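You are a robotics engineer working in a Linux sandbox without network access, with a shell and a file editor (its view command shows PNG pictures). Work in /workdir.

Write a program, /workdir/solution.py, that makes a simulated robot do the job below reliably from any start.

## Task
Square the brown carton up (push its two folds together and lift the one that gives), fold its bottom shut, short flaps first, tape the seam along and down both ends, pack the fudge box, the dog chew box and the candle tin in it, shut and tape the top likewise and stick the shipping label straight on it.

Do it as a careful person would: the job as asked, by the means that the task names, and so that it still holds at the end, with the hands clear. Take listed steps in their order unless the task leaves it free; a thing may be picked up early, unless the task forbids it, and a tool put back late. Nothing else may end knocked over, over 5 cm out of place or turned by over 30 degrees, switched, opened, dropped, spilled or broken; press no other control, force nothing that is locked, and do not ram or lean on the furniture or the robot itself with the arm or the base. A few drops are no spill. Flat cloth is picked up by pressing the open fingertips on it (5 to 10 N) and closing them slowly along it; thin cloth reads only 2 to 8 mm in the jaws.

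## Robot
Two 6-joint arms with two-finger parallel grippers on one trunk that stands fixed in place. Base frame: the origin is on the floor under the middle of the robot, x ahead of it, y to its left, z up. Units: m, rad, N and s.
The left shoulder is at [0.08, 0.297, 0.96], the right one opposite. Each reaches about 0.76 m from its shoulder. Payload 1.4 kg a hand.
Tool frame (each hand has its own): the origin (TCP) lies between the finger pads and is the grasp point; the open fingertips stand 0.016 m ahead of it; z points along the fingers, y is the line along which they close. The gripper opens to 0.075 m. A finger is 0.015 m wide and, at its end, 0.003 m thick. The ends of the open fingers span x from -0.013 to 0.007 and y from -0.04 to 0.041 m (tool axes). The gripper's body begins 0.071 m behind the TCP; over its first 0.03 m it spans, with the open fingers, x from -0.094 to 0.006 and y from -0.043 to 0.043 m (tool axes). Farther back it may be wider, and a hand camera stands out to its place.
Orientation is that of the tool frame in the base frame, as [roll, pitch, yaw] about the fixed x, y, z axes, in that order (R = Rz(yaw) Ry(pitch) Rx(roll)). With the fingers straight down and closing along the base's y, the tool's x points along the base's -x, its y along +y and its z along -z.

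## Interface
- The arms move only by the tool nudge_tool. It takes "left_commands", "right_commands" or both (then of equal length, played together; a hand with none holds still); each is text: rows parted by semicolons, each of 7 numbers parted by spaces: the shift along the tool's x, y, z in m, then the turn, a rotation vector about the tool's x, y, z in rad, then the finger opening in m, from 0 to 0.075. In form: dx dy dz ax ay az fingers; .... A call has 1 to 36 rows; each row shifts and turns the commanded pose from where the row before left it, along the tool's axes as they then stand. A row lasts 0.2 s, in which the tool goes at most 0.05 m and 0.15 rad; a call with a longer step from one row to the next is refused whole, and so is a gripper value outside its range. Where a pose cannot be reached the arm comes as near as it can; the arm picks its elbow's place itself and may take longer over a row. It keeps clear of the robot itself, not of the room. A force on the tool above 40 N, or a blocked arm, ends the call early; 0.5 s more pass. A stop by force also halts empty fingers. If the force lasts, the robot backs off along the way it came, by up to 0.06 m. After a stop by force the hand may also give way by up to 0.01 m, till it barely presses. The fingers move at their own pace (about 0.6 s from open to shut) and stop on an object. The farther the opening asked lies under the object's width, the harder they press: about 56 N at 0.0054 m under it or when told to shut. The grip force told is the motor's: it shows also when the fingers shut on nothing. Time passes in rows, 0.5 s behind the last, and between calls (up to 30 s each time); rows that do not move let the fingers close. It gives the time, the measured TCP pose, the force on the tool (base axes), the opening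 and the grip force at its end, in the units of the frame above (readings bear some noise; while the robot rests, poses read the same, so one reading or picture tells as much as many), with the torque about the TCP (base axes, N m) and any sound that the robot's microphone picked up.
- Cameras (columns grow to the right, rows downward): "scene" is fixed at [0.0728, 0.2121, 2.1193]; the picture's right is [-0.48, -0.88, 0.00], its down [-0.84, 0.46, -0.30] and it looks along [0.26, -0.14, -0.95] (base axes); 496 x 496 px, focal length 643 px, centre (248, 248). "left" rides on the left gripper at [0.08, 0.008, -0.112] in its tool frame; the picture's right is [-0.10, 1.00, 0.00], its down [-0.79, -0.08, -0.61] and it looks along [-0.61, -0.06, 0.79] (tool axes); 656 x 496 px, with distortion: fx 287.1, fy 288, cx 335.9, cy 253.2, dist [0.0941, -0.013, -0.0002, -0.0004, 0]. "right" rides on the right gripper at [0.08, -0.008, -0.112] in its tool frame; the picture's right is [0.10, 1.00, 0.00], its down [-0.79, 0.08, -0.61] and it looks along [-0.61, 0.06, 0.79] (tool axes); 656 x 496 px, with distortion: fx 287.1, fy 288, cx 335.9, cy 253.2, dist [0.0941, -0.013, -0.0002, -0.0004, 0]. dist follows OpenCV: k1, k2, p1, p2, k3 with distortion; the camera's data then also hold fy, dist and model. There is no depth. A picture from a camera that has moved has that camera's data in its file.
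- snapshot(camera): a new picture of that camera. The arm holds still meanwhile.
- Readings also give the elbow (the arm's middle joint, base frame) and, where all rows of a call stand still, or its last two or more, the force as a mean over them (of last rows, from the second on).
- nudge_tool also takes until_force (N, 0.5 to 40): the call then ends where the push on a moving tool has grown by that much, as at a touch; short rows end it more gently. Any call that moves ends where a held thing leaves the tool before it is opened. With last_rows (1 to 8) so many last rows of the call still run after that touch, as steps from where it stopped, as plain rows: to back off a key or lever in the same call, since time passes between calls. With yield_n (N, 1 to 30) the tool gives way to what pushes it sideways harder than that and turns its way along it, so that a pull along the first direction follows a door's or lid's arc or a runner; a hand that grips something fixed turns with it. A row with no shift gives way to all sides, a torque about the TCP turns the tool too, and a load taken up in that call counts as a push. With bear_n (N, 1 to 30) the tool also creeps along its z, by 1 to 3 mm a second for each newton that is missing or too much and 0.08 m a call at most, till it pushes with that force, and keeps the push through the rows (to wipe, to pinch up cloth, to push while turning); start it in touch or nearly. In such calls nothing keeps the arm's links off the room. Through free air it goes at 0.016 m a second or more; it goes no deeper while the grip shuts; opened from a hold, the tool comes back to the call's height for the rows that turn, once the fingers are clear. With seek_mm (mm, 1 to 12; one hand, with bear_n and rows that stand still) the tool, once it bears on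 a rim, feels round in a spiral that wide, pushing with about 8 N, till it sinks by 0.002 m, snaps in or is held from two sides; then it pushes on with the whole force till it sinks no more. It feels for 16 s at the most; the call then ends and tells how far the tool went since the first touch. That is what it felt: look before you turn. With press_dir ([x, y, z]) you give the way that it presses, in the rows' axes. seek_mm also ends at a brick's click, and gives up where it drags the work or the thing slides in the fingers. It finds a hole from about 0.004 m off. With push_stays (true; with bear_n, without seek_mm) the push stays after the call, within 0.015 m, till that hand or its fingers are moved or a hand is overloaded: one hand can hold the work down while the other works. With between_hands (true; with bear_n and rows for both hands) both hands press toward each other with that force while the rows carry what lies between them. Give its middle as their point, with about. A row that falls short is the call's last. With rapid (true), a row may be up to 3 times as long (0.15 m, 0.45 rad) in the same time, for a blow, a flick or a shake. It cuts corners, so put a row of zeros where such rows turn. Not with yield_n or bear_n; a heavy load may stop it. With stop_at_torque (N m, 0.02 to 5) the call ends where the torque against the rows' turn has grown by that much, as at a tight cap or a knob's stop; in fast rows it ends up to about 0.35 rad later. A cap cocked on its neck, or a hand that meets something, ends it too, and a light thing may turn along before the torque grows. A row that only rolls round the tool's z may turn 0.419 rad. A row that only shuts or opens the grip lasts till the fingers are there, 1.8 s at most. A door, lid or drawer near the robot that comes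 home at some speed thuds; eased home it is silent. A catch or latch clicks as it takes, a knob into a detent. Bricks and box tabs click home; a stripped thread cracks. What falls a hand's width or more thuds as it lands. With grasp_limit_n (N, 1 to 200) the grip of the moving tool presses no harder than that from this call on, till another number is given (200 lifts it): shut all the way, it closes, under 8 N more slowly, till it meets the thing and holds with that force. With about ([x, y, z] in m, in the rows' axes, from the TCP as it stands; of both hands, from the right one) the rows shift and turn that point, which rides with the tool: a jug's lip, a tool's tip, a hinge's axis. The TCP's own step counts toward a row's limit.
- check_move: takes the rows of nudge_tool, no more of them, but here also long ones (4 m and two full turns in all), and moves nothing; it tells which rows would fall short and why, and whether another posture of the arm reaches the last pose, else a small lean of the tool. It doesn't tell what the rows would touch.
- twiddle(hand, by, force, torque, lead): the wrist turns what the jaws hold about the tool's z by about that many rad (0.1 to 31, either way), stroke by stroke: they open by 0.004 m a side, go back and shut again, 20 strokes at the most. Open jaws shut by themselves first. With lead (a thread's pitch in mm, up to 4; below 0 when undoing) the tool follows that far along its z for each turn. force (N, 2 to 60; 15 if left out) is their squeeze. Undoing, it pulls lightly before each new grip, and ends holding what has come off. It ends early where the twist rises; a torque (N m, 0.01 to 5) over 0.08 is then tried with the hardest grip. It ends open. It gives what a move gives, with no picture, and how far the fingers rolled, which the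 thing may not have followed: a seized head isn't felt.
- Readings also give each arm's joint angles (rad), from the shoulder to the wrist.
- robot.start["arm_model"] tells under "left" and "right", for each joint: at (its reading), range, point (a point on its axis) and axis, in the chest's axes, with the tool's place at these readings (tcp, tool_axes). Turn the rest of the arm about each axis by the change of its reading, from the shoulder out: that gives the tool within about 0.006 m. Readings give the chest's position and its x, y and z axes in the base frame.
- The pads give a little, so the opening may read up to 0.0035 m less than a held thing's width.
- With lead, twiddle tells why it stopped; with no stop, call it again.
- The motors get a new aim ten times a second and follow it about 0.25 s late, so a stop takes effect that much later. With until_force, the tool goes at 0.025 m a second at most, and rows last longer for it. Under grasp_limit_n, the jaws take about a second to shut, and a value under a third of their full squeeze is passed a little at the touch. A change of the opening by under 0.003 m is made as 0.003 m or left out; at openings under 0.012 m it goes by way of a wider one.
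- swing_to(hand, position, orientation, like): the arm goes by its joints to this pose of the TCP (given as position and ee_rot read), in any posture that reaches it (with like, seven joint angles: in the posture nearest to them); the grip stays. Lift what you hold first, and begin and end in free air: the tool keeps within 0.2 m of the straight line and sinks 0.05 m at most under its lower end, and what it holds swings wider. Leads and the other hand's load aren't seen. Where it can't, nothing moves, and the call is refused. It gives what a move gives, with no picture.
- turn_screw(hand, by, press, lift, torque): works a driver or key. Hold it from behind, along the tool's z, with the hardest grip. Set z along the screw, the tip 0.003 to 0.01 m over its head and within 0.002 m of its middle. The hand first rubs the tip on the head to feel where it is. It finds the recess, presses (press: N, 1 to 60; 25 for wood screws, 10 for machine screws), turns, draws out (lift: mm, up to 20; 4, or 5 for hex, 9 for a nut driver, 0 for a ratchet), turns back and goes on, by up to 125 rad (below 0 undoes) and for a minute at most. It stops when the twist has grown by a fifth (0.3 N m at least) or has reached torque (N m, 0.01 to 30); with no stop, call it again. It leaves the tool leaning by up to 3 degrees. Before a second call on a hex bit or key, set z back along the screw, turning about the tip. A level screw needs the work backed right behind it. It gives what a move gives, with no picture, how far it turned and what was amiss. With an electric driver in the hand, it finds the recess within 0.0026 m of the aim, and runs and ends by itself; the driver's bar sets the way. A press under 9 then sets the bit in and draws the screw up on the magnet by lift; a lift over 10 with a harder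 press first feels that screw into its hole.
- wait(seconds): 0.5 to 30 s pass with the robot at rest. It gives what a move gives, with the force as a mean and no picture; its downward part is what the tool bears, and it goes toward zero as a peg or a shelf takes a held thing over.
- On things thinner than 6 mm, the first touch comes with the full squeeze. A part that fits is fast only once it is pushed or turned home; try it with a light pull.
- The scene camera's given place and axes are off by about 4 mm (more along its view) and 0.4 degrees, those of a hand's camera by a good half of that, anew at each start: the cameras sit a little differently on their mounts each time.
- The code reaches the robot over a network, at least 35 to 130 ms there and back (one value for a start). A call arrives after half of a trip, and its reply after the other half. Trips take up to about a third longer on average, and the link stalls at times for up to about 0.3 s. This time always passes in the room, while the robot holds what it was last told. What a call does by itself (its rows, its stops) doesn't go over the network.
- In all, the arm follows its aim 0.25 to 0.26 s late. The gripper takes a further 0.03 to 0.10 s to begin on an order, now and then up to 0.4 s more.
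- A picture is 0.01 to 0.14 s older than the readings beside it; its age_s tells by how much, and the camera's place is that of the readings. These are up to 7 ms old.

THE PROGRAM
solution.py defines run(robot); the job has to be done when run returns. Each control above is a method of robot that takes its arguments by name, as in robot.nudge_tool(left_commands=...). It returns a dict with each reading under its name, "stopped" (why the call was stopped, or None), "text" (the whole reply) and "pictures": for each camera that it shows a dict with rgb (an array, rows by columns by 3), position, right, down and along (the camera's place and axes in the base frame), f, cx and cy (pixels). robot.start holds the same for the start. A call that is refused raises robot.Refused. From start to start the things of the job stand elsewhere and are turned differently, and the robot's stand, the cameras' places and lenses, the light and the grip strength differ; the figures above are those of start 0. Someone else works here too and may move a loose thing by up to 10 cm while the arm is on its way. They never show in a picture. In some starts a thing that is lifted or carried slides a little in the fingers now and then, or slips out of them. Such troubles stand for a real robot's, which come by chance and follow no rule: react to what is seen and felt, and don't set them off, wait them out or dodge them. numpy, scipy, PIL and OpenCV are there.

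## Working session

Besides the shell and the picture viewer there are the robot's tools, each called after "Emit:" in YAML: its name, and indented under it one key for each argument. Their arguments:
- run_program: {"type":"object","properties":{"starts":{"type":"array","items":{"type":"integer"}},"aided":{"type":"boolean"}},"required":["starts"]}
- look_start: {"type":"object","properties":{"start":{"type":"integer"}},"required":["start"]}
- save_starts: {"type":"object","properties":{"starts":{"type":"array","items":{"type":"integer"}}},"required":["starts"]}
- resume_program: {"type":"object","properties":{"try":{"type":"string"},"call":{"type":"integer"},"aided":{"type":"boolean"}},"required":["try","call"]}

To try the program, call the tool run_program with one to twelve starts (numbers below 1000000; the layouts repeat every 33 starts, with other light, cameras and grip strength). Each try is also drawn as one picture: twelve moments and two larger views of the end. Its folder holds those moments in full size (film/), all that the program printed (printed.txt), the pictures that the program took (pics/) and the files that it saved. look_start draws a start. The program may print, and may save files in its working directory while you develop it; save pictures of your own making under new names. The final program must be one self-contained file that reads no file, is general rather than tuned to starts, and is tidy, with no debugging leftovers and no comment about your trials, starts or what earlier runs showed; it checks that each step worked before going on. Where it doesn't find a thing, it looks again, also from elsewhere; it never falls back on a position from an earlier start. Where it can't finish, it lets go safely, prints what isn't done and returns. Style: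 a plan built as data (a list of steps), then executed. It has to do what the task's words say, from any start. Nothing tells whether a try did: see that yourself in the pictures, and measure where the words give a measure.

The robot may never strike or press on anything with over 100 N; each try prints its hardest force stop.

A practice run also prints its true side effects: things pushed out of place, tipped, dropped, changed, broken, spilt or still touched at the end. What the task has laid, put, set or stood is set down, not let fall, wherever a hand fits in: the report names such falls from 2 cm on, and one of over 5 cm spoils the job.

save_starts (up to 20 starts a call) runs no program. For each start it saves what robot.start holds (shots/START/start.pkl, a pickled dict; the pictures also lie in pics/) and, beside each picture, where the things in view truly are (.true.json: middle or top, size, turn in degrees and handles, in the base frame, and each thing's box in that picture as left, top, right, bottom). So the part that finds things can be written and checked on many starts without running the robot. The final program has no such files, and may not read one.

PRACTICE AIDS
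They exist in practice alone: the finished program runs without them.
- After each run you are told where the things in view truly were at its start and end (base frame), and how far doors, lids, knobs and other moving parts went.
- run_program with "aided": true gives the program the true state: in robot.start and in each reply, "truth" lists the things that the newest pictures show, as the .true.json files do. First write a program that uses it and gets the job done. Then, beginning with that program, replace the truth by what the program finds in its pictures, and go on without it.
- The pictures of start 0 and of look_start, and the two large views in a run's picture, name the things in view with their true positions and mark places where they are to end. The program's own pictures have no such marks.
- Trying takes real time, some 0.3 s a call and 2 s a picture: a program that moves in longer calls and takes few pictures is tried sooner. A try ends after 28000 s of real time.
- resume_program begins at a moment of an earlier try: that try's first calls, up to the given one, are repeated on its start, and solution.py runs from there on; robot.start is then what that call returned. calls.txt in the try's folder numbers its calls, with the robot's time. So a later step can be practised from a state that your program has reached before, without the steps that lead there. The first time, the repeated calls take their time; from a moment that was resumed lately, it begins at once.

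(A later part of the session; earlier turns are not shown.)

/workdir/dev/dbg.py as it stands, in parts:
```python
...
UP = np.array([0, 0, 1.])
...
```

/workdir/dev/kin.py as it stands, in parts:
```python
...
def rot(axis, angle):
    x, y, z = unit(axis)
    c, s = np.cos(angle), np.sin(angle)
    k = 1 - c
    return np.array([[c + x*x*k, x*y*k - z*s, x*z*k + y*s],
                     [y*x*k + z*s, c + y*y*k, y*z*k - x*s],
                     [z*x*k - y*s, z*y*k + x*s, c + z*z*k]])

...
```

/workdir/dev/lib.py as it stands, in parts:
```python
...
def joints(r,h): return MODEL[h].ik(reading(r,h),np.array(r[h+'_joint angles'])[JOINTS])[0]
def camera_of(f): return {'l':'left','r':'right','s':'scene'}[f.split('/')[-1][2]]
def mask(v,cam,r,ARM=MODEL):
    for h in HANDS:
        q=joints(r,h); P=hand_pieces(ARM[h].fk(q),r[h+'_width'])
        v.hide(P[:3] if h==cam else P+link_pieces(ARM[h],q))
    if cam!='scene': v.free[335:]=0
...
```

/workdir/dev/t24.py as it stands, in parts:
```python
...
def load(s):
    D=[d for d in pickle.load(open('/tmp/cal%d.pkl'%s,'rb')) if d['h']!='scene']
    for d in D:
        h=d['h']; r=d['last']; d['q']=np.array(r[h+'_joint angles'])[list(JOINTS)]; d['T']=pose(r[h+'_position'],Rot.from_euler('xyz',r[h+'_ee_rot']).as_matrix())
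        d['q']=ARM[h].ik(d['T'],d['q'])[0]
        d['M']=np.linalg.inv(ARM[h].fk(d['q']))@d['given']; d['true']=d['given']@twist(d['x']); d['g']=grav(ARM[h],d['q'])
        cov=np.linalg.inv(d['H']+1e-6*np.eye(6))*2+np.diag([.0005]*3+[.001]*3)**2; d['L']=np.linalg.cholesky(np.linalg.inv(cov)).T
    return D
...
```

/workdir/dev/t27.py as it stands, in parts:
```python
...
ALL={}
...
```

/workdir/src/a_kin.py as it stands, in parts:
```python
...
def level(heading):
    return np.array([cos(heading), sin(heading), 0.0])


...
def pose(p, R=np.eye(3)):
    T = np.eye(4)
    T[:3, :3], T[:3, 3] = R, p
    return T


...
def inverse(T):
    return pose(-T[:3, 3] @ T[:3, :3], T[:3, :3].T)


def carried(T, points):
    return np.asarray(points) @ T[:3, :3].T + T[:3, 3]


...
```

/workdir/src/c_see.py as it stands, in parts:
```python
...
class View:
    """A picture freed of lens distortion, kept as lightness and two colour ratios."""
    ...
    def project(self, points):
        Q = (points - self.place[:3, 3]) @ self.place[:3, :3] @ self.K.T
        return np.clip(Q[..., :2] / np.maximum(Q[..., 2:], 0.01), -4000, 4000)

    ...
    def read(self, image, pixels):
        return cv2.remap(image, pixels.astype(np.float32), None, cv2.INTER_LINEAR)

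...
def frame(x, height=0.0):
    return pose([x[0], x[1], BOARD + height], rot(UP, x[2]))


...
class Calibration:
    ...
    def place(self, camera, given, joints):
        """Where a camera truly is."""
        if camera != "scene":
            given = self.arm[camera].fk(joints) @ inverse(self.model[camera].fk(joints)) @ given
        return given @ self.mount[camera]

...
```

```bash
cd /workdir; cat dev/t27.py | head -40; python3 dev/t27.py 2>&1 | head -50; cat dev/t36.py | head -60; ls runs | tail -30
```

```text
import json,glob,numpy as np
ALL={}
for s in range(33):
    T={}
    for f in glob.glob('/workdir/shots/%d/pics/*.true.json'%s):
        d=json.load(open(f)); d=d if isinstance(d,list) else d.get('things',d.get('truth'))
        for t in d: T[t['name']]=t
    ALL[s]=T
if __name__=='__main__':
  for s,T in ALL.items():
    def f(n):
        t=T.get(n); return '%4d %4d %4d|'%(t['centre'][0]*1000,t['centre'][1]*1000,t.get('yaw',0)) if t else '       ?      |'
    print('%2d'%s,*[f(n) for n in ('grey packing board','brown carton','fudge box','dog chew box','candle tin','red tape gun','shipping label')])
 0  500  -64  -89|  474   21  -89|  330  222   82|  449  203 -130|  331 -306   73|        ?      |  591  287  -89|
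 1  500   10  -90|  479  146  -94|  360  340  -86|  469  383  104|  335 -227 -177|        ?      |  595  360  -90|
 2  450  -40  -90|  529   56  -87|  315  282   65|  447  334   -2|  390 -287    3|        ?      |  545  310  -90|
 3  403  -75  -89|  376    9  -89|  256  251  -85|  384  221   47|  275 -343  -89|        ?      |  490  277  -89|
 4        ?      |  426   51  -89|  325  339  -99|  422  280  111|  320 -300  -89|  445 -409   11|  542  318  -89|
 5  404  -28  -89|  377   56  -89|  257  299  -85|  371  252  134|  274 -296  -89|        ?      |  492  323  -89|
 6  493 -130  -90|  469  -45  -90|  333  142  103|  471  183  -15|  356 -394  -90|        ?      |  590  219  -90|
 7  550  -40  -90|  525   45  -90|  410  290  -86|  496  324   79|  395 -283   96|        ?      |  645  310  -90|
 8  447 -142  -90|  396  -39  -78|  289  183 -113|  428  235   55|  312 -407  -90|        ?      |  541  208  -90|
 9  499   30  -89|  473  115  -89|  345  295   89|  443  304  -97|  368 -237  -89|        ?      |  589  382  -89|
10  550  -40  -90|  525   45  -90|  410  290  -86|  523  312    0|  415 -305  -90|        ?      |  645  310  -90|
11  450  -90  -90|  425   -5  -90|  310  240  -86|  418  236 -146|  315 -355  -90|        ?      |  545  260  -90|
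12  550 -168  -89|  524  -83  -89|  391  120  -80|  523  186   40|  419 -435  -89|        ?      |  640  183  -89|
13  495  -16  -91|  470   69  -91|  358  315  -87|  482  276  -87|  357 -280  -91|        ?      |  593  333  -91|
14  450 -140  -90|  425  -55  -90|  307  233 -120|  426  133 -128|  391 -380  -90|        ?      |  545  210  -90|
15  548 -145  -90|  523  -60  -90|  409  185  -86|  504  185  -92|  412 -410  -90|        ?      |  644  205  -90|
16        ?      |  371   33  -89|  303  320   98|  398  189    0|  265 -319  -89|  390 -428   11|  488  299  -89|
17  450  -90  -90|  433  -21  -86|  301  209   69|  407  167   93|  315 -355  -90|        ?      |  545  260  -90|
18        ?      |  427   84  -89|  276  284  -90|  371  293 -166|  322 -268  -89|  447 -377   11|  543  351  -89|
19  550  -40  -90|  529   81  -85|  399  281  129|  541  323 -124|  533 -270   77|        ?      |  645  310  -90|
20  450 -140  -90|  425  -55  -90|  279  237  -89|  433  219  -70|  315 -405  -90|        ?      |  545  210  -90|
21  500 -190  -90|  475 -105  -90|  351   77  150|  490  164   31|  333 -428   86|  489 -566   10|  595  160  -90|
22  506 -148  -89|  479  -63  -89|  351  204 -103|  490  152 -177|  376 -416  -89|        ?      |  593  204  -89|
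23  500   10  -90|  475   95  -90|  360  340  -86|  488  359 -172|  364 -226   -4|        ?      |  595  360  -90|
24  453  -41  -89|  526   42  -95|  302  251 -171|  433  309 -156|  285    7   33|        ?      |  543  311  -89|
25  450 -140  -90|  425  -55  -90|  286  138  -90|  444  221 -129|  315 -405  -90|        ?      |  545  210  -90|
26  447  -94  -89|  470   -2  -91|  313  286   90|  408  218   75|  316 -361  -89|  442 -470   11|  537  257  -89|
27  453 -172  -89|  427  -87  -89|  309  157  -85|  411  106   87|  320 -438  -89|        ?      |  544  179  -89|
28        ?      |  475   45  -90|  338  305   64|  468  263 -138|  365 -305  -90|  489 -416   10|  595  310  -90|
29  456  -24  -89|  428   60  -89|  295  210    3|  402  304  -91|  327 -293  -89|        ?      |  541  328  -89|
30  457   -3  -89|  430   81  -89|  309  324  -85|  433  260   90|  328 -271  -89|        ?      |  544  349  -89|
31  449 -168  -89|  387 -117   -3|  278  158   84|  410  121 -179|  316 -434  -89|        ?      |  541  183  -89|
32  546  -41  -90|  521   44  -90|  392  317  -87|  535  284  -64|  412 -306  -90|        ?      |  640  309  -90|
from lib import *
import pickle
Q=pickle.load(open('/tmp/Q.pkl','rb')); d=pickle.load(open('/workdir/runs/080_start0/03l_c.pkl','rb')); v=View(d['pic']); mask(v,'left',d['last']); free=v.free.copy()
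M=inverse(reading(d['last'],'left'))@v.place
def calpose(h,c,cand):
    ex,ey,ez,dy,roll=cand; S=SIDE[h]; eye=np.array([.43+.5*(c[0]-.45)+ex,S*ey+.5*c[1],ez]); tgt=np.array([c[0],c[1]+S*dy,BOARD]); dd=unit(tgt-eye)
    return aim(eye,tgt,rot(dd,S*roll)@-X)
def info(h,c,cand):
    T=calpose(h,c,cand); a=MODEL[h]; q,e=a.solve(T)
    P=np.vstack(hand_pieces(T,.075))
    if e>.02 or P[:,2].min()<.89 or (P[:,0].min()<.2 and P[:,2].min()<.93): return None
    q=a.nearest(T,q); T=a.fk(q); v.place=T@M; Js=[]; F=frame(c)
    eye=carried(inverse(F),v.place[:3,3])
    for hx,hy,w in ((.203,.136,1),(.46,.185,.4)):
        for ax,sg in ((0,1),(0,-1),(1,1),(1,-1)):
            k=np.linspace(-1,1,200)[:,None]; n=np.eye(3)[ax]*sg; t=np.cross(UP,n); P=n*(hx,hy)[ax]+t*k*(hy,hx)[ax]
            if unit(eye-n*(hx,hy)[ax])@n>.25: continue
            P=carried(F,P); uv=v.project(P); ok=(v.read(free,uv[None])[0]>0)[:-1]; dl=np.diff(uv,axis=0); L=np.linalg.norm(dl,axis=1); nn=dl[:,::-1]*[1,-1]/(L[:,None]+1e-9)
            J=np.stack([((v.project(carried(v.place@inverse(twist(e))@inverse(v.place),P))-uv)[:-1]*nn).sum(1)/1e-5 for e in np.eye(6)*1e-5],1)
            if ok.sum()>5: Js.append((J*np.sqrt(L/4*.3*w*min(1,25/(L[ok].sum()/4)))[:,None])[ok])
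    if not Js: return None
    J=np.vstack(Js); H=J.T@J; H=H@np.linalg.inv(np.eye(6)+np.diag(np.r_[[.0007]*3,[.0015]*3]**2)@H)
    G=np.stack([untwist(inverse(v.place)@a.corrected(p[:6],p[6:12]).fk(q)@M@twist(p[12:]))/1e-3 for p in np.diag(ARM_DOUBT)*1e-3],1)
    return G.T@H@G
CS=[np.array(c) for c in ((.38,-.09,-90),(.525,-.04,-90),(.525,-.17,-90),(.47,.04,-90),(.43,-.17,-90))]
CASES=[(h,c) for h in HANDS for c in CS]
PR={h:np.vstack([np.stack([(MODEL[h].corrected(p[:6],p[6:12]).fk(q)-MODEL[h].fk(q))[:3,3]/1e-3 for p in np.diag(ARM_DOUBT)*1e-3],1) for q in Q[h]]) for h in HANDS}
rng=np.random.default_rng(1); C=[]
while len(C)<90:
    cand=(rng.choice([-.14,-.1,-.05,0,.05]),rng.choice([.0,.05,.1,.15,.2,.25,.3]),rng.choice([1.0,1.05,1.1,1.15,1.2]),rng.choice([-.05,0,.05,.1]),rng.choice([-135,-90,-45,0,45,90,135]))
    I=[]
    for h,c in CASES:
        I.append(info(h,c,cand))
        if I[-1] is None: break
    else: C.append((cand,np.array(I)))
def cost(A): return np.array([np.sqrt(3*np.mean(np.einsum('ij,jk,ik->i',PR[h],np.linalg.inv(a+np.eye(18)),PR[h]))) for (h,c),a in zip(CASES,A)])*1000
sel=[]
for n in range(7):
    sel.append(min(range(len(C)),key=lambda i:(cost(sum(C[j][1] for j in sel+[i]))**2).mean()))
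    for k in range(len(sel)): sel[k]=min(range(len(C)),key=lambda i:(cost(sum(C[j][1] for j in sel[:k]+[i]+sel[k+1:]))**2).mean())
    print(n+1,cost(sum(C[j][1] for j in sel)))
    if n>=5: print([tuple(float(a) for a in C[j][0]) for j in sel])
054_start11
055_start11
056_start11
057_start11
058_start11
059_start11
060_start11
061_start11
062_start11
063_start11
064_start11
065_start11
066_start11
067_start11
068_start11
069_start11
070_start11
071_start11
072_start11
073_start11
074_start11
075_start11
076_start11
077_start11
078_start11
079_start11
080_start0
080_start11
080_start3
080_start7
```

View /workdir/start0/pics/000_scene.png

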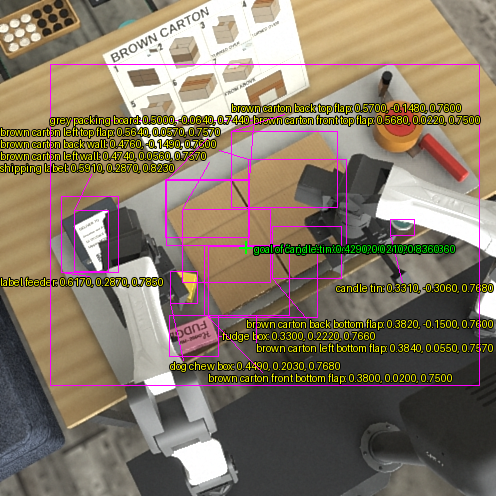

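```bash
cd /workdir/runs; for d in 013* 03[5-9]* 04* 05* 06* 07*; do echo -n "$d: "; ls $d/*.pkl 2>/dev/null | xargs -n1 basename | grep -v -e ck.pkl -e data.pkl | sed 's/.pkl//' | tr '\n' ' '; echo; done; cat ../dev/t34.py | head -50; ls /tmp/*.pkl
```

```text
013_start11: 01r_look 02r_down 03l_up 04s_up 05r_up 
035_start11: 01s_a 02s_in 03s_f 
036_start11: 01s_a 02s_abort 
037_start11: 01s_a 02s_f 03s_a 
038_start11: 01s_a 02s_in 03s_a 
039_start11: 01s_a 02s_in 03s_f 
040_start11: 01s_a 02s_jam 
041_start11: 01s_a 02s_jam 
042_start11: 01s_a 02s_jam 
043_start11: 01s_a 02s_in 
044_start11: 01s_a 02s_in 03s_f 
045_start11: 01s_a 02s_in 03s_f 
046_start11: 01s_look 02s_up 
047_start11: 01s_a 02s_press 03s_up 04s_edge 05s_top 06r_top 
048_start11: 01s_a 02s_edge 03s_on 04s_top 05s_off 06s_top 07s_top 
049_start11: 01s_a 02s_on 03s_top 04s_abort 
050_start11: 01s_a 02s_out 03l_out 04s_cut 05l_cut 06s_abort 
051_start11: 01s_down 02s_abort 
052_start11: 01s_a 02s_slow 03s_fast 
053_start11: 01s_a 02s_look 03s_a 04s_top 05s_abort 
054_start11: 01s_a 02s_look 03s_a 04s_top 05s_down 06s_off 07l_end 08s_end 
055_start11: 01s_down 02s_off 03l_end 04s_end 
056_start11: 01s_a 02s_up 03s_half 04s_over 05s_low 06s_off 
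057_start11: 01s_a 02s_a 03s_up 
058_start11: 01s_a 02s_up 03s_half 04s_over 05s_low 06s_off 
059_start11: 01s_a 02s_abort 
060_start11: 01l_hover 02l_hover 03s_a 04l_down 05l_hover 06s_a 07l_down 08r_hover 09s_a 10r_down 11r_packed 12s_a 
061_start11: 01s_a 02l_pressed 03s_near 04s_both 05s_a 
062_start11: 01s_a 02l_pressed 03s_near 04l_near 05s_both 06s_a 
063_start11: 01s_a 02s_a 03s_look 04s_a 05s_top 06l_end 07s_end 
064_start11: 01l_end 02s_end 
065_start11: 01l_end 02s_end 
066_start11: 01l_end 02s_end 
067_start11: 01l_end 02s_end 
068_start11: 01l_end 02s_end 
069_start11: 01l_end 02s_end 
070_start11: 01l_end 02s_end 
071_start11: 01r_look 02r_a 03r_b 
072_start11: 01l_end 02s_end 
073_start11: 01l_end 02s_end 
074_start11: 
075_start11: 01l_end 02s_end 
076_start11: 01s_a 02l_end 03s_end 04s_look 
077_start11: 01l_a 02l_b 03l_c 
078_start11: 01l_pre 02l_in 03l_shut 04l_up 05l_up 06l_up 
079_start11: 01s_a 02r_above 03r_touch 04r_down 05l_open 06l_out 07r_off 
from lib import *
import t24
Q={h:[] for h in HANDS}
for r in ('053','054','055','058','060','063','076','079'):
    for f in glob.glob('/workdir/runs/%s_*/data.pkl'%r):
        for d in pickle.load(open(f,'rb')):
            for h in HANDS:
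                q=joints(d['last'],h)
                if MODEL[h].fk(q)[2,3]<1.02 and all(abs(q-p).max()>.15 for p in Q[h]): Q[h].append(q)
print({h:len(Q[h]) for h in Q}); pickle.dump(Q,open('/tmp/Q.pkl','wb'))
def tcp(cal,C): return np.array([(inverse(frame(C))@cal.arm[h].fk(q))[:3,3] for h in HANDS for q in Q[h]])
def rep(tag,A,B): e=np.linalg.norm(A-B,axis=1)*1000; print(tag,'rms %.1f max %.1f'%(np.sqrt((e**2).mean()),e.max()),(A-B).mean(0)*1000,end=' | ')
rng=np.random.default_rng(0)
for s in (0,3,7,11):
    SG,c,b,cal,C,B,grey=pickle.load(open('/tmp/sg%d.pkl'%s,'rb')); ref=tcp(cal,C)
    D=t24.load(s+100); x,E=t24.fit(D,'oB'); Ct=[w for w in pickle.load(open('/tmp/views.pkl','rb'))[0] if w['s']==s][0]['C']@pose([.205,0,0])
    W=pose([.45,-.05,.75])@twist(np.r_[x[-3:-1],0,0,0,x[-1]])@pose([-.45,.05,-.75])
    A=np.array([(inverse(W@Ct)@pose([.06,0,.9])@twist(p[12:18])@pose([-.06,0,-.9])@MODEL[h].fk(q+p[:6]))[:3,3] for h,p in zip(HANDS,(x[:18],x[18:36])) for q in Q[h]])
    rep('vs t24',ref,A); print()
    for n in (4,4,6,6):
        sub=[SG[0]]+[SG[1+i] for i in rng.choice(13,n,replace=False)]+[SG[14+i] for i in rng.choice(13,n,replace=False)]
        k=Calibration(MODEL); C2,B2,mis=k.solve(sub,c,b); rep(n,tcp(k,C2),A)
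    print()
/tmp/Q.pkl
/tmp/cal0.pkl
/tmp/cal100.pkl
/tmp/cal103.pkl
/tmp/cal107.pkl
/tmp/cal11.pkl
/tmp/cal111.pkl
/tmp/cal3.pkl
/tmp/cal7.pkl
/tmp/sg0.pkl
/tmp/sg11.pkl
/tmp/sg3.pkl
/tmp/sg7.pkl
/tmp/views.pkl
```

```bash
cd /workdir; cat dev/t33.py; cat dev/geo.py; cat dev/t31.py; cat dev/mont.py
```

```text
from lib import *
for s in (0,3,7,11):
    t0=time.time(); fs=sorted(glob.glob('/workdir/runs/080_start%d/*_c.pkl'%s))[::-1]; SG=[]; grey={}; ims=[]
    for f in fs:
        d=pickle.load(open(f,'rb')); cam=camera_of(f); v=View(d['pic'],grey.get(cam)); grey[cam]=v.grey; mask(v,cam,d['last'])
        if cam=='scene':
            b=refine([v],PACKING_BOARD,scan([v],PACKING_BOARD,0,.016,(.48,-.05),.25,np.arange(-6,7,1.5)),[.02,.02,3]).x
            c=refine([v],FLAT,scan([v],FLAT,.01,.016,b,.2,np.arange(-180,0,3)),[.02,.02,4]).x
        fit=resect(v,c,b,.05*(cam!='scene')); SG.append(Sighting(cam,v.place,None if cam=='scene' else joints(d['last'],cam),fit))
    t1=time.time(); cal=Calibration(MODEL); C,B,mis=cal.solve(SG,c,b)
    print(s,'t',round(t1-t0),round(time.time()-t1),C*[1000,1000,1],B*[1000,1000,1],'\n mis',mis,'\n sup',np.array([g.fit.support for g in SG])*10)
    pickle.dump((SG,c,b,cal,C,B,grey),open('/tmp/sg%d.pkl'%s,'wb'))
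"""Offline geometry: hand/arm/carton as convex pieces, clearance and drawing."""
import sys; sys.path.insert(0, '/workdir/dev')
from rig import *
import pickle, cv2, itertools
from scipy.spatial import ConvexHull
np.set_printoptions(precision=3, suppress=True, linewidth=170)
D2R = np.pi / 180; UP = np.array([0, 0, 1.]); BOARD = 0.748
S0 = pickle.load(open('/workdir/shots/0/start.pkl', 'rb'))
ARM = {h: Arm(S0, h) for h in HANDS}
def tip(p, R, ahead=0.016): return pose(np.asarray(p, float) - R[:, 2] * ahead, R)
def boxv(x, y, z): return np.array(list(itertools.product(x, y, z)), float)
def tf(T, P): return np.asarray(P) @ T[:3, :3].T + T[:3, 3]
def cyl(a, b, r, n=8):
    a, b = np.array(a, float), np.array(b, float); d = unit(b - a); e = unit(np.cross(d, [0.3, 0.5, 0.81])); f = np.cross(d, e)
    ring = np.array([r * (np.cos(t) * e + np.sin(t) * f) for t in np.arange(n) * 2 * np.pi / n])
    return np.r_[a + ring, b + ring]
def hand_parts(T, w):
    P = {}
    for s, n in ((1, 'f+'), (-1, 'f-')):
        P[n] = np.r_[boxv((-.008, .007), (s * w / 2, s * (w / 2 + .003)), (.016,)), boxv((-.066, .007), (s * w / 2, s * (w / 2 + .026)), (-.068,))]
    P['body'] = boxv((-.094, .006), (-.043, .043), (-.101, -.071))
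    P['motor'] = cyl((-.044, 0, -.1), (-.044, 0, -.2), .032)
    P['cam'] = np.r_[boxv((.068, .096), (-.018, .018), (-.128, -.1))]
    P['stalk'] = boxv((-.02, .07), (-.006, .006), (-.128, -.116))
    return {k: tf(T, v) for k, v in P.items()}
def arm_parts(h, q, w):
    T, p, d = ARM[h].chain(q)
    P = hand_parts(T, w)
    P['j6'] = cyl(p[4] - d[4] * .02, p[4] + d[4] * .02, .035) if False else cyl(p[4] - (p[4] - p[5] - d[5] * ((p[4] - p[5]) @ d[5])) * 0.1, p[4] + unit(p[4] - p[5] - d[5] * ((p[4] - p[5]) @ d[5])) * .045, .033)
    P['j5'] = cyl(p[3] - d[3] * .035, p[3] + d[3] * .035, .04)
    P['fore'] = cyl(p[2], p[3], .042)
    P['upper'] = cyl(p[1], p[2], .042)
    return P
LEN, WID, HGT, FLAP = .24, .17, .101, .085
def carton_parts(T, W=90, flaps={}):
    """Frame: x along the long walls, y front->back, z bottom->top, origin mid."""
    c, s = np.cos(W * D2R), np.sin(W * D2R); e = np.array([c, s, 0]) * WID / 2; x = np.array([LEN / 2, 0, 0])
    K = [-x - e, x - e, x + e, -x + e]; P = {}
    for n, a, b in zip('frbl', K, K[1:] + K[:1]):
        d = unit(b - a); inn = np.cross(UP, d)
        P[n + 'W'] = np.array([p + UP * z + inn * t for p in (a, b) for z in (-HGT / 2, HGT / 2) for t in (-.002, .002)])
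        for end, sg in (('b', -1), ('t', 1)):
            an = flaps.get(n + end, 0) * D2R; v = UP * sg * np.cos(an) + inn * np.sin(an); nn = np.cross(d, v)
            P[n + end] = np.array([p + UP * sg * HGT / 2 + v * l + nn * t for p in (a + d * .003, b - d * .003) for l in (0, FLAP) for t in (-.002, .002)])
    return {k: tf(T, v) for k, v in P.items()}
def dist(A, B):
    """Distance of convex hulls (0 if they meet), by Frank-Wolfe steps."""
    v = A.mean(0) - B.mean(0); lo = -1
    for i in range(60):
        n = np.linalg.norm(v)
        if n < 2e-4: return 0.
        s = A[np.argmin(A @ v)] - B[np.argmax(B @ v)]
        lo = max(lo, s @ v / n)
        if n - lo < 5e-4 or lo > .06: break
        d = s - v; v = v + d * np.clip(-(v @ d) / (d @ d), 0, 1)
    return max(lo, 0.)
def near(PA, PB, lim=.01, skip=()):
    out = []
    for a, A in PA.items():
        for b, B in PB.items():
            if (a, b) in skip: continue
            if np.any(A.min(0) - B.max(0) > lim) or np.any(B.min(0) - A.max(0) > lim): continue
            d = dist(A, B)
            if d < lim: out.append((a, b, round(d * 1000)))
    return out
SEEDS = {'left': [np.array([.2, .8, 1.7, .3, 1.57, 0])], 'right': [np.array([.2, .8, 1.7, .3, 1.57, 0])]}
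def ik(h, T, q=None):
    q, e = ARM[h].ik(T, SEEDS[h][0] if q is None else q, iters=60)
    return q, e, min((q - ARM[h].lo).min(), (ARM[h].hi - q).min())
def draw(groups, name='a', c=(.4, 0, .95), sc=550, size=420, frames=None):
    def one(groups):
        ims = []
        for u, v in (((0, -1, 0), (-1, 0, 0)), ((0, -1, 0), (0, 0, -1)), ((1, 0, 0), (0, 0, -1))):
            im = np.full((size, size, 3), 255, np.uint8)
            for P, col in groups:
                for V in P.values():
                    px = np.c_[(V - c) @ u, (V - c) @ v] * sc + size / 2
                    cv2.polylines(im, [cv2.convexHull(px.astype(np.int32))], True, col, 1, cv2.LINE_AA)
            ims.append(im)
        return np.hstack(ims)
    cv2.imwrite('/workdir/v/%s.png' % name, np.vstack([one(g) for g in (frames or [groups])]))
from lib import *
from t27 import ALL
ims=[]; t0=time.time()
for s in range(36):
    st=pickle.load(open('/workdir/shots/%d/start.pkl'%s,'rb')); T=ALL[s%33]; v=View(st['pictures']['scene']); mask(v,'scene',st)
    b=scan([v],PACKING_BOARD,0,.016,(.48,-.05),.25,np.arange(-6,7,1.5)); fb=refine([v],PACKING_BOARD,b,[.02,.02,3])
    c=scan([v],FLAT,.01,.016,b,.2,np.arange(-180,0,3)); fc=refine([v],FLAT,c,[.02,.02,4])
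    t=T['brown carton']; tc=np.r_[(np.array(t['centre'])+level(t['yaw'])*.085)[:2],t['yaw']]; t=T.get('grey packing board'); tb=np.r_[t['centre'][:2],t['yaw']+90] if t else fb.x
    e=((fb.x-tb)*[1000,1000,1]); g=((fc.x-tc)*[1000,1000,1])
    if max(abs(e).max(),abs(g).max())>16 or min(fb.support,fc.support)<.6: print(s,e,'%.2f'%fb.support,g,'%.2f'%fc.support,v.grey*100)
    if s in (1,5,8,13,17,28,31,24): ims.append(draw(v,st['pictures']['scene'],lambda x:{**PACKING_BOARD(fb.x),**FLAT(fc.x)},0,.8))
print(time.time()-t0); tile(ims,4)
#!/usr/bin/env python3
# usage: mont.py out cols scale file...   (file may end with :x0,y0,x1,y1 crop and @180)
import sys,os
from PIL import Image, ImageDraw
out,cols,scale=sys.argv[1],int(sys.argv[2]),float(sys.argv[3])
ims=[]
for f in sys.argv[4:]:
    flip=f.endswith('@180'); f=f.replace('@180','')
    crop=None
    if ':' in f: f,c=f.split(':'); crop=tuple(map(int,c.split(',')))
    f=sorted(__import__('glob').glob(f))[0]; im=Image.open(f).convert('RGB')
    if crop: im=im.crop(crop)
    if flip: im=im.rotate(180)
    im=im.resize((int(im.width*scale),int(im.height*scale)),Image.LANCZOS)
    d=ImageDraw.Draw(im); d.rectangle((0,0,90,11),fill='black'); d.text((1,0),os.path.basename(f)[:-4],fill='yellow')
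    ims.append(im)
w=max(i.width for i in ims);h=max(i.height for i in ims)
W=Image.new('RGB',(w*cols,h*((len(ims)+cols-1)//cols)))
for k,i in enumerate(ims): W.paste(i,(w*(k%cols),h*(k//cols)))
W.save('/workdir/v/'+out+'.png')
```

```bash
cd /workdir/runs; python3 ../dev/mont.py a 4 0.75 035*/01s_a.png 037*/02s_f.png 053*/01s_a.png 053*/03s_a.png 054*/08s_end.png 058*/06s_off.png 060*/12s_a.png 061*/01s_a.png 063*/01s_a.png 063*/04s_a.png 076*/04s_look.png 079*/01s_a.png
```

```text
(no output)
```

View /workdir/v/a.png

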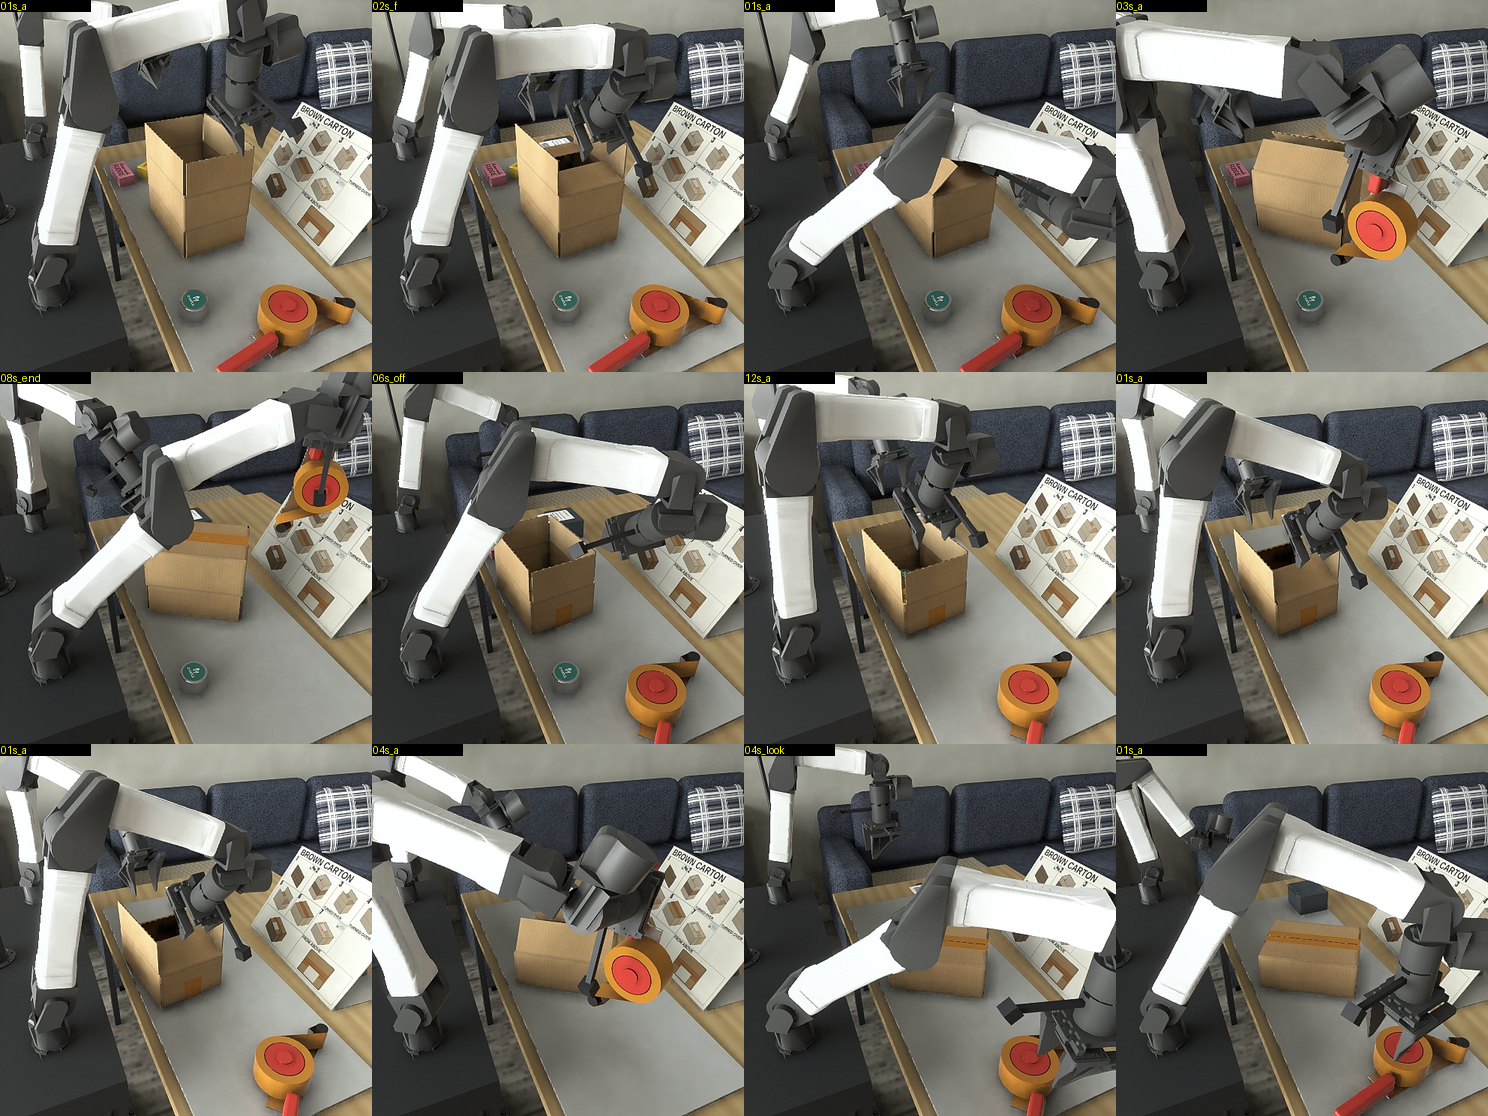

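```bash
cd /workdir/runs; python3 ../dev/mont.py a 3 0.75 013*/01r_look.png 013*/03l_up.png 013*/05r_up.png 060*/02l_hover.png 060*/08r_hover.png 060*/11r_packed.png 077*/01l_a.png 078*/01l_pre.png 079*/07r_off.png; python3 - <<'P'
import pickle
for f in ('013_start11/01r_look','060_start11/08r_hover','077_start11/01l_a'):
    d=pickle.load(open('/workdir/runs/'+f+'.pkl','rb'))
    for t in d['truth']:
        if 'carton' not in t['name']: print({k:v for k,v in t.items() if k!='box'})
P
```

```text
{'name': 'fudge box', 'centre': [0.31, 0.24, 0.766], 'size': [0.11, 0.052, 0.036], 'yaw': -86.0, 'tilt': 0, 'foot_top_z': [0.748, 0.784]}
{'name': 'dog chew box', 'centre': [0.418, 0.236, 0.768], 'size': [0.1, 0.055, 0.04], 'yaw': -146.0, 'tilt': 0, 'foot_top_z': [0.748, 0.788]}
{'name': 'candle tin', 'centre': [0.315, -0.355, 0.768], 'size': [0.055, 0.055, 0.04], 'yaw': -90.0, 'tilt': 0, 'foot_top_z': [0.748, 0.788]}
{'name': 'shipping label', 'centre': [0.545, 0.26, 0.823], 'size': [0.076, 0.114, 0.0], 'yaw': -90.0, 'tilt': 0, 'foot_top_z': [0.822, 0.824]}
{'name': 'red tape gun', 'centre': [0.439, -0.466, 0.777], 'size': [0.307, 0.125, 0.058], 'yaw': 10.0, 'tilt': 0, 'foot_top_z': [0.748, 0.806], 'handles': [[0.35, -0.499, 0.777]]}
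{'name': 'label feeder', 'centre': [0.571, 0.26, 0.785], 'size': [0.12, 0.118, 0.075], 'yaw': -90.0, 'tilt': 0, 'foot_top_z': [0.748, 0.823]}
{'name': 'fudge box', 'centre': [0.413, -0.118, 0.774], 'size': [0.11, 0.052, 0.036], 'yaw': -83.0, 'tilt': 1, 'foot_top_z': [0.755, 0.792]}
{'name': 'dog chew box', 'centre': [0.347, -0.124, 0.776], 'size': [0.1, 0.055, 0.04], 'yaw': 98.0, 'tilt': 1, 'foot_top_z': [0.756, 0.796]}
{'name': 'candle tin', 'centre': [0.315, -0.355, 0.768], 'size': [0.055, 0.055, 0.04], 'yaw': -90.0, 'tilt': 0, 'foot_top_z': [0.748, 0.788]}
{'name': 'shipping label', 'centre': [0.545, 0.26, 0.823], 'size': [0.076, 0.114, 0.0], 'yaw': -90.0, 'tilt': 0, 'foot_top_z': [0.822, 0.824]}
{'name': 'red tape gun', 'centre': [0.436, -0.497, 0.777], 'size': [0.307, 0.125, 0.058], 'yaw': 45.0, 'tilt': 0, 'foot_top_z': [0.748, 0.806], 'handles': [[0.382, -0.575, 0.777]]}
{'name': 'shipping label', 'centre': [0.545, 0.26, 0.823], 'size': [0.076, 0.114, 0.0], 'yaw': -90.0, 'tilt': 0, 'foot_top_z': [0.822, 0.824]}
{'name': 'red tape gun', 'centre': [0.443, -0.461, 0.777], 'size': [0.307, 0.125, 0.058], 'yaw': 12.0, 'tilt': 0, 'foot_top_z': [0.748, 0.806], 'handles': [[0.355, -0.498, 0.777]]}
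{'name': 'label feeder', 'centre': [0.571, 0.26, 0.785], 'size': [0.12, 0.118, 0.075], 'yaw': -90.0, 'tilt': 0, 'foot_top_z': [0.748, 0.823]}
{'name': 'grey packing board', 'centre': [0.45, -0.091, 0.744], 'size': [0.92, 0.37, 0.008], 'yaw': -90.0, 'tilt': 0, 'foot_top_z': [0.74, 0.748]}
```

View /workdir/v/a.png

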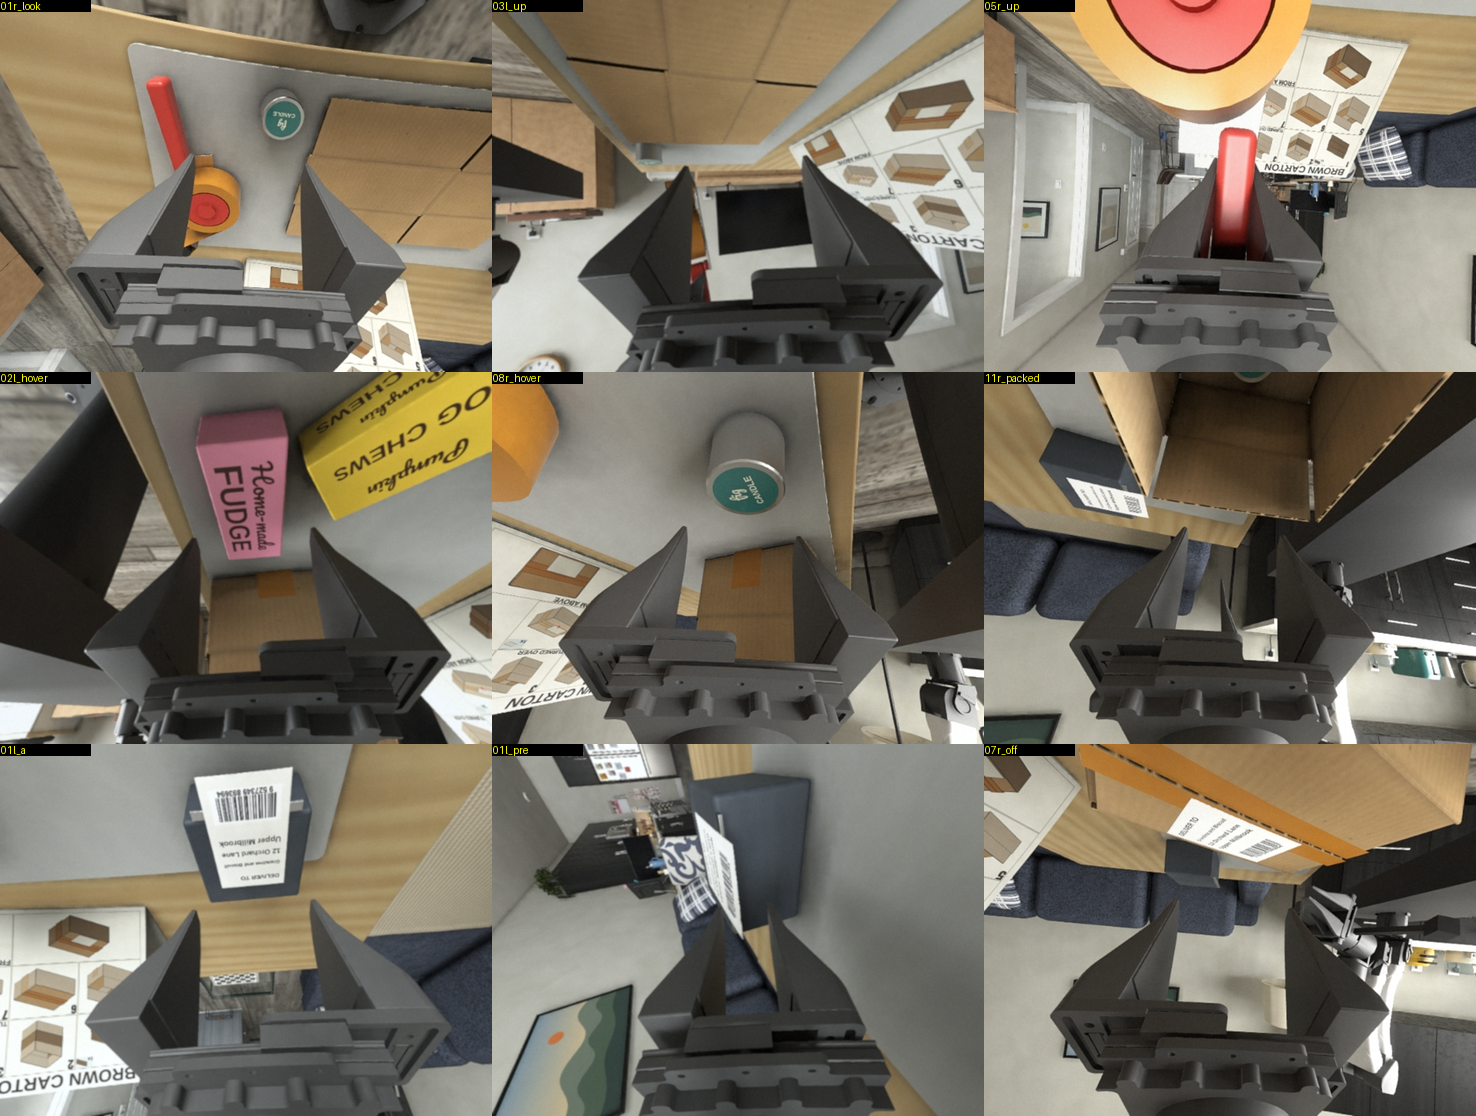

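```bash
cd /workdir; cat >> dev/lib.py <<'E'
def calibrated(s):
    SG,c,b,cal,C,B,grey=pickle.load(open('/tmp/sg%d.pkl'%s,'rb')); return cal,C,B,grey
def loadview(f,cal,grey):
    d=pickle.load(open(f,'rb')); cam=camera_of(f); v=View(d['pic'],grey.get(cam))
    v.place=cal.place(cam,v.place,None if cam=='scene' else joints(d['last'],cam)); mask(v,cam,d['last'],cal.arm); v.pic=d['pic']; v.truth={t['name']:t for t in d['truth'] or []}; v.last=d['last']; v.cam=cam
    return v
E
cat > dev/t37.py <<'E'
from lib import *
from t27 import ALL
# tints at true places
for s in (0,3,7,11):
    cal,C,B,grey=calibrated(s); V=[loadview(f,cal,grey) for f in sorted(glob.glob('/workdir/runs/080_start%d/*_c.pkl'%s))]
    T={}
    for v in V: T.update(v.truth)
    t=T['brown carton']; Ct=np.r_[(np.array(t['centre'])+level(t['yaw'])*.085)[:2],t['yaw']]; Gg=frame(C)@inverse(frame(Ct))
    def P(n,p): t=T[n]; return carried(Gg@pose(t['centre'],rot(UP,t['yaw'])),p)
    print(s,(Gg[:3,:3]@[.45,-.05,0]+Gg[:3,3]-[.45,-.05,0])*1000)
    for tag,n,p in (('handle','red tape gun',[-.11,-.018,.014]),('hub','red tape gun',[.04,.01,.026]),('roll','red tape gun',[.04,.055,.024]),('feeder','label feeder',[.05,.02,.037]),('label','shipping label',[.028,.04,0]),('tin','candle tin',[0,.014,.02])):
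        out=[]
        for v in V:
            uv=v.project(P(n,[p]))[None]
            if v.read(v.free,uv)[0,0]: out.append(np.r_[v.read(v.tint,uv)[0,0],v.read(v.light,uv)[0,0]])
        if out: print('  ',tag,len(out),np.percentile(out,25,axis=0)*[100,100,1],np.median(out,0)*[100,100,1],np.percentile(out,75,axis=0)*[100,100,1])
E
cd dev; python3 t37.py
```

```text
0 [-13.2   0.1   0. ]
   handle 6 [77.2  6.5  4.6] [81.2  7.2  4.7] [90.7  8.3  4.8]
   hub 4 [67.6  3.2  4.6] [92.4  6.   4.7] [97.   6.5  4.8]
   roll 6 [34.9 50.7  4.8] [35.2 62.9  4.9] [35.9 66.9  4.9]
   feeder 14 [ -7.8 -11.3   4.4] [ -7.3 -10.8   4.5] [ -6.7 -10.7   4.5]
   label 13 [-0.9 -5.1  5.5] [-0.8 -4.9  5.6] [-0.8 -4.8  5.6]
   tin 8 [-49.3  -0.6   4.5] [-44.3  -0.1   4.6] [-39.2   0.3   4.8]
3 [ 3.4 -0.7  0. ]
   handle 5 [71.5  9.2  4.7] [73.9  9.8  4.7] [85.4 10.8  4.8]
   hub 11 [77.9  5.5  4.6] [84.9  6.4  4.7] [90.9  6.8  4.7]
   roll 13 [33.9 47.9  4.8] [35.2 56.   4.9] [36.4 63.9  4.9]
   feeder 11 [-7.3 -9.5  4.4] [-6.4 -9.1  4.4] [-4.6 -7.   4.5]
   label 11 [-0.9 -3.1  5.5] [-0.8 -2.8  5.5] [-0.5 -2.6  5.5]
   tin 9 [-43.4  -0.8   4.5] [-35.2   1.8   4.6] [-30.8   2.1   4.6]
7 [-8.5 -0.9  0. ]
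   handle 6 [77.9  6.5  4.6] [80.7  7.3  4.6] [88.6  8.4  4.7]
   hub 5 [74.9  2.3  4.6] [85.4  4.8  4.6] [86.2  6.1  4.6]
   roll 6 [34.1 44.   4.7] [34.6 49.8  4.8] [35.6 61.4  4.9]
   feeder 15 [ -7.4 -11.5   4.4] [ -7.1 -10.4   4.4] [-6.4 -9.4  4.5]
   label 11 [-0.2 -2.7  5.5] [ 0.1 -2.6  5.5] [ 1.5 -1.2  5.5]
   tin 8 [-53.8  -1.4   4.7] [-44.1  -0.4   4.7] [-37.4   0.6   4.8]
11 [-4.2 -1.4  0. ]
   handle 5 [78.8  7.9  4.7] [83.6  8.   4.8] [93.2  9.1  4.8]
   hub 7 [86.1  6.4  4.7] [89.1  7.1  4.7] [93.4  7.5  4.7]
   roll 8 [34.4 50.   4.8] [35.3 54.8  4.9] [35.6 64.5  4.9]
   feeder 13 [-7.1 -9.9  4.5] [-6.2 -8.3  4.5] [-5.9 -7.7  4.5]
   label 12 [-1.1 -4.1  5.5] [-0.9 -4.   5.6] [-0.5 -3.2  5.6]
   tin 7 [-41.8   1.3   4.7] [-30.9   2.2   4.8] [-27.3   2.5   4.9]
```

```bash
cd /workdir; cat > dev/t38.py <<'E'
from lib import *
from t27 import ALL
rows=[]
for s in range(36):
    st=pickle.load(open('/workdir/shots/%d/start.pkl'%s,'rb')); T=ALL[s%33]; v=View(st['pictures']['scene']); mask(v,'scene',st)
    L=np.array(T['shipping label']['centre']); b=L-[.095,.35,.075]
    def med(P,q=50):
        uv=v.project(P)[None]; ok=v.read(v.free,uv)[0]>0
        return (np.percentile(v.read(v.light,uv)[0][ok],q) if ok.sum()>10 else np.nan)
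    g=np.array([[x,y,0] for x in np.linspace(-1,1,15) for y in np.linspace(-1,1,15)])
    rows.append([med(L+g*[.05,.03,0],80),med(b+[0,.33,0]+g*[.17,.1,0],70),med(b+[0,-.33,0]+g*[.17,.1,0],70),med(L+[.072,0,0]+g*[.005,.04,0]),np.percentile(v.light,99.5)])
np.set_printoptions(precision=2); print(np.array(rows).T)
E
cd dev; python3 t38.py
```

```text
[[5.58 5.52 5.56  nan 5.53 5.58 5.5  5.57  nan 5.49 5.55 5.51 5.57 5.5  5.53 5.57  nan 5.5  5.53 5.55 5.57 5.57 5.51 5.52 5.48 5.46  nan 5.52 5.44 5.44 5.58 5.45 5.53
  5.49 5.53 5.58]
 [5.08 4.9  4.98 4.65 4.95 4.95 4.98 5.1  5.12 5.   5.04 4.77 5.11 4.99 5.03 5.1  4.78 4.83 4.93 4.98 5.03 5.11 5.02 4.97 4.89 4.92 4.72 4.92 4.84 4.82 5.04 4.9  5.06
  5.07 4.98 5.08]
 [5.14 5.01 5.05 5.07 5.02 5.1  5.14 5.11 5.11 5.   5.05 5.04 5.19 5.04 5.06 5.18 4.9  5.03 5.13 5.08 5.19 5.21 5.05 5.   4.99 5.04 4.99 5.09 4.96 4.98 5.14 5.09 5.1
  5.03 5.06 5.29]
 [4.49 4.41 4.49 4.45 4.41 4.55 4.41 4.52 4.34 4.37 4.43 4.48 4.55 4.42 4.42 4.55  nan 4.37 4.77 4.44 4.5  4.53 4.4  4.41 4.42 4.37  nan 4.39 4.37 4.3  4.52 4.38 4.48
  4.42 4.43 4.59]
 [5.58 5.55 5.58 5.57 5.58 5.58 5.56 5.58 5.58 5.55 5.57 5.57 5.58 5.51 5.57 5.58 5.58 5.56 5.58 5.58 5.57 5.58 5.56 5.55 5.49 5.47 5.54 5.57 5.47 5.57 5.58 5.48 5.54
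  5.51 5.57 5.58]]
```

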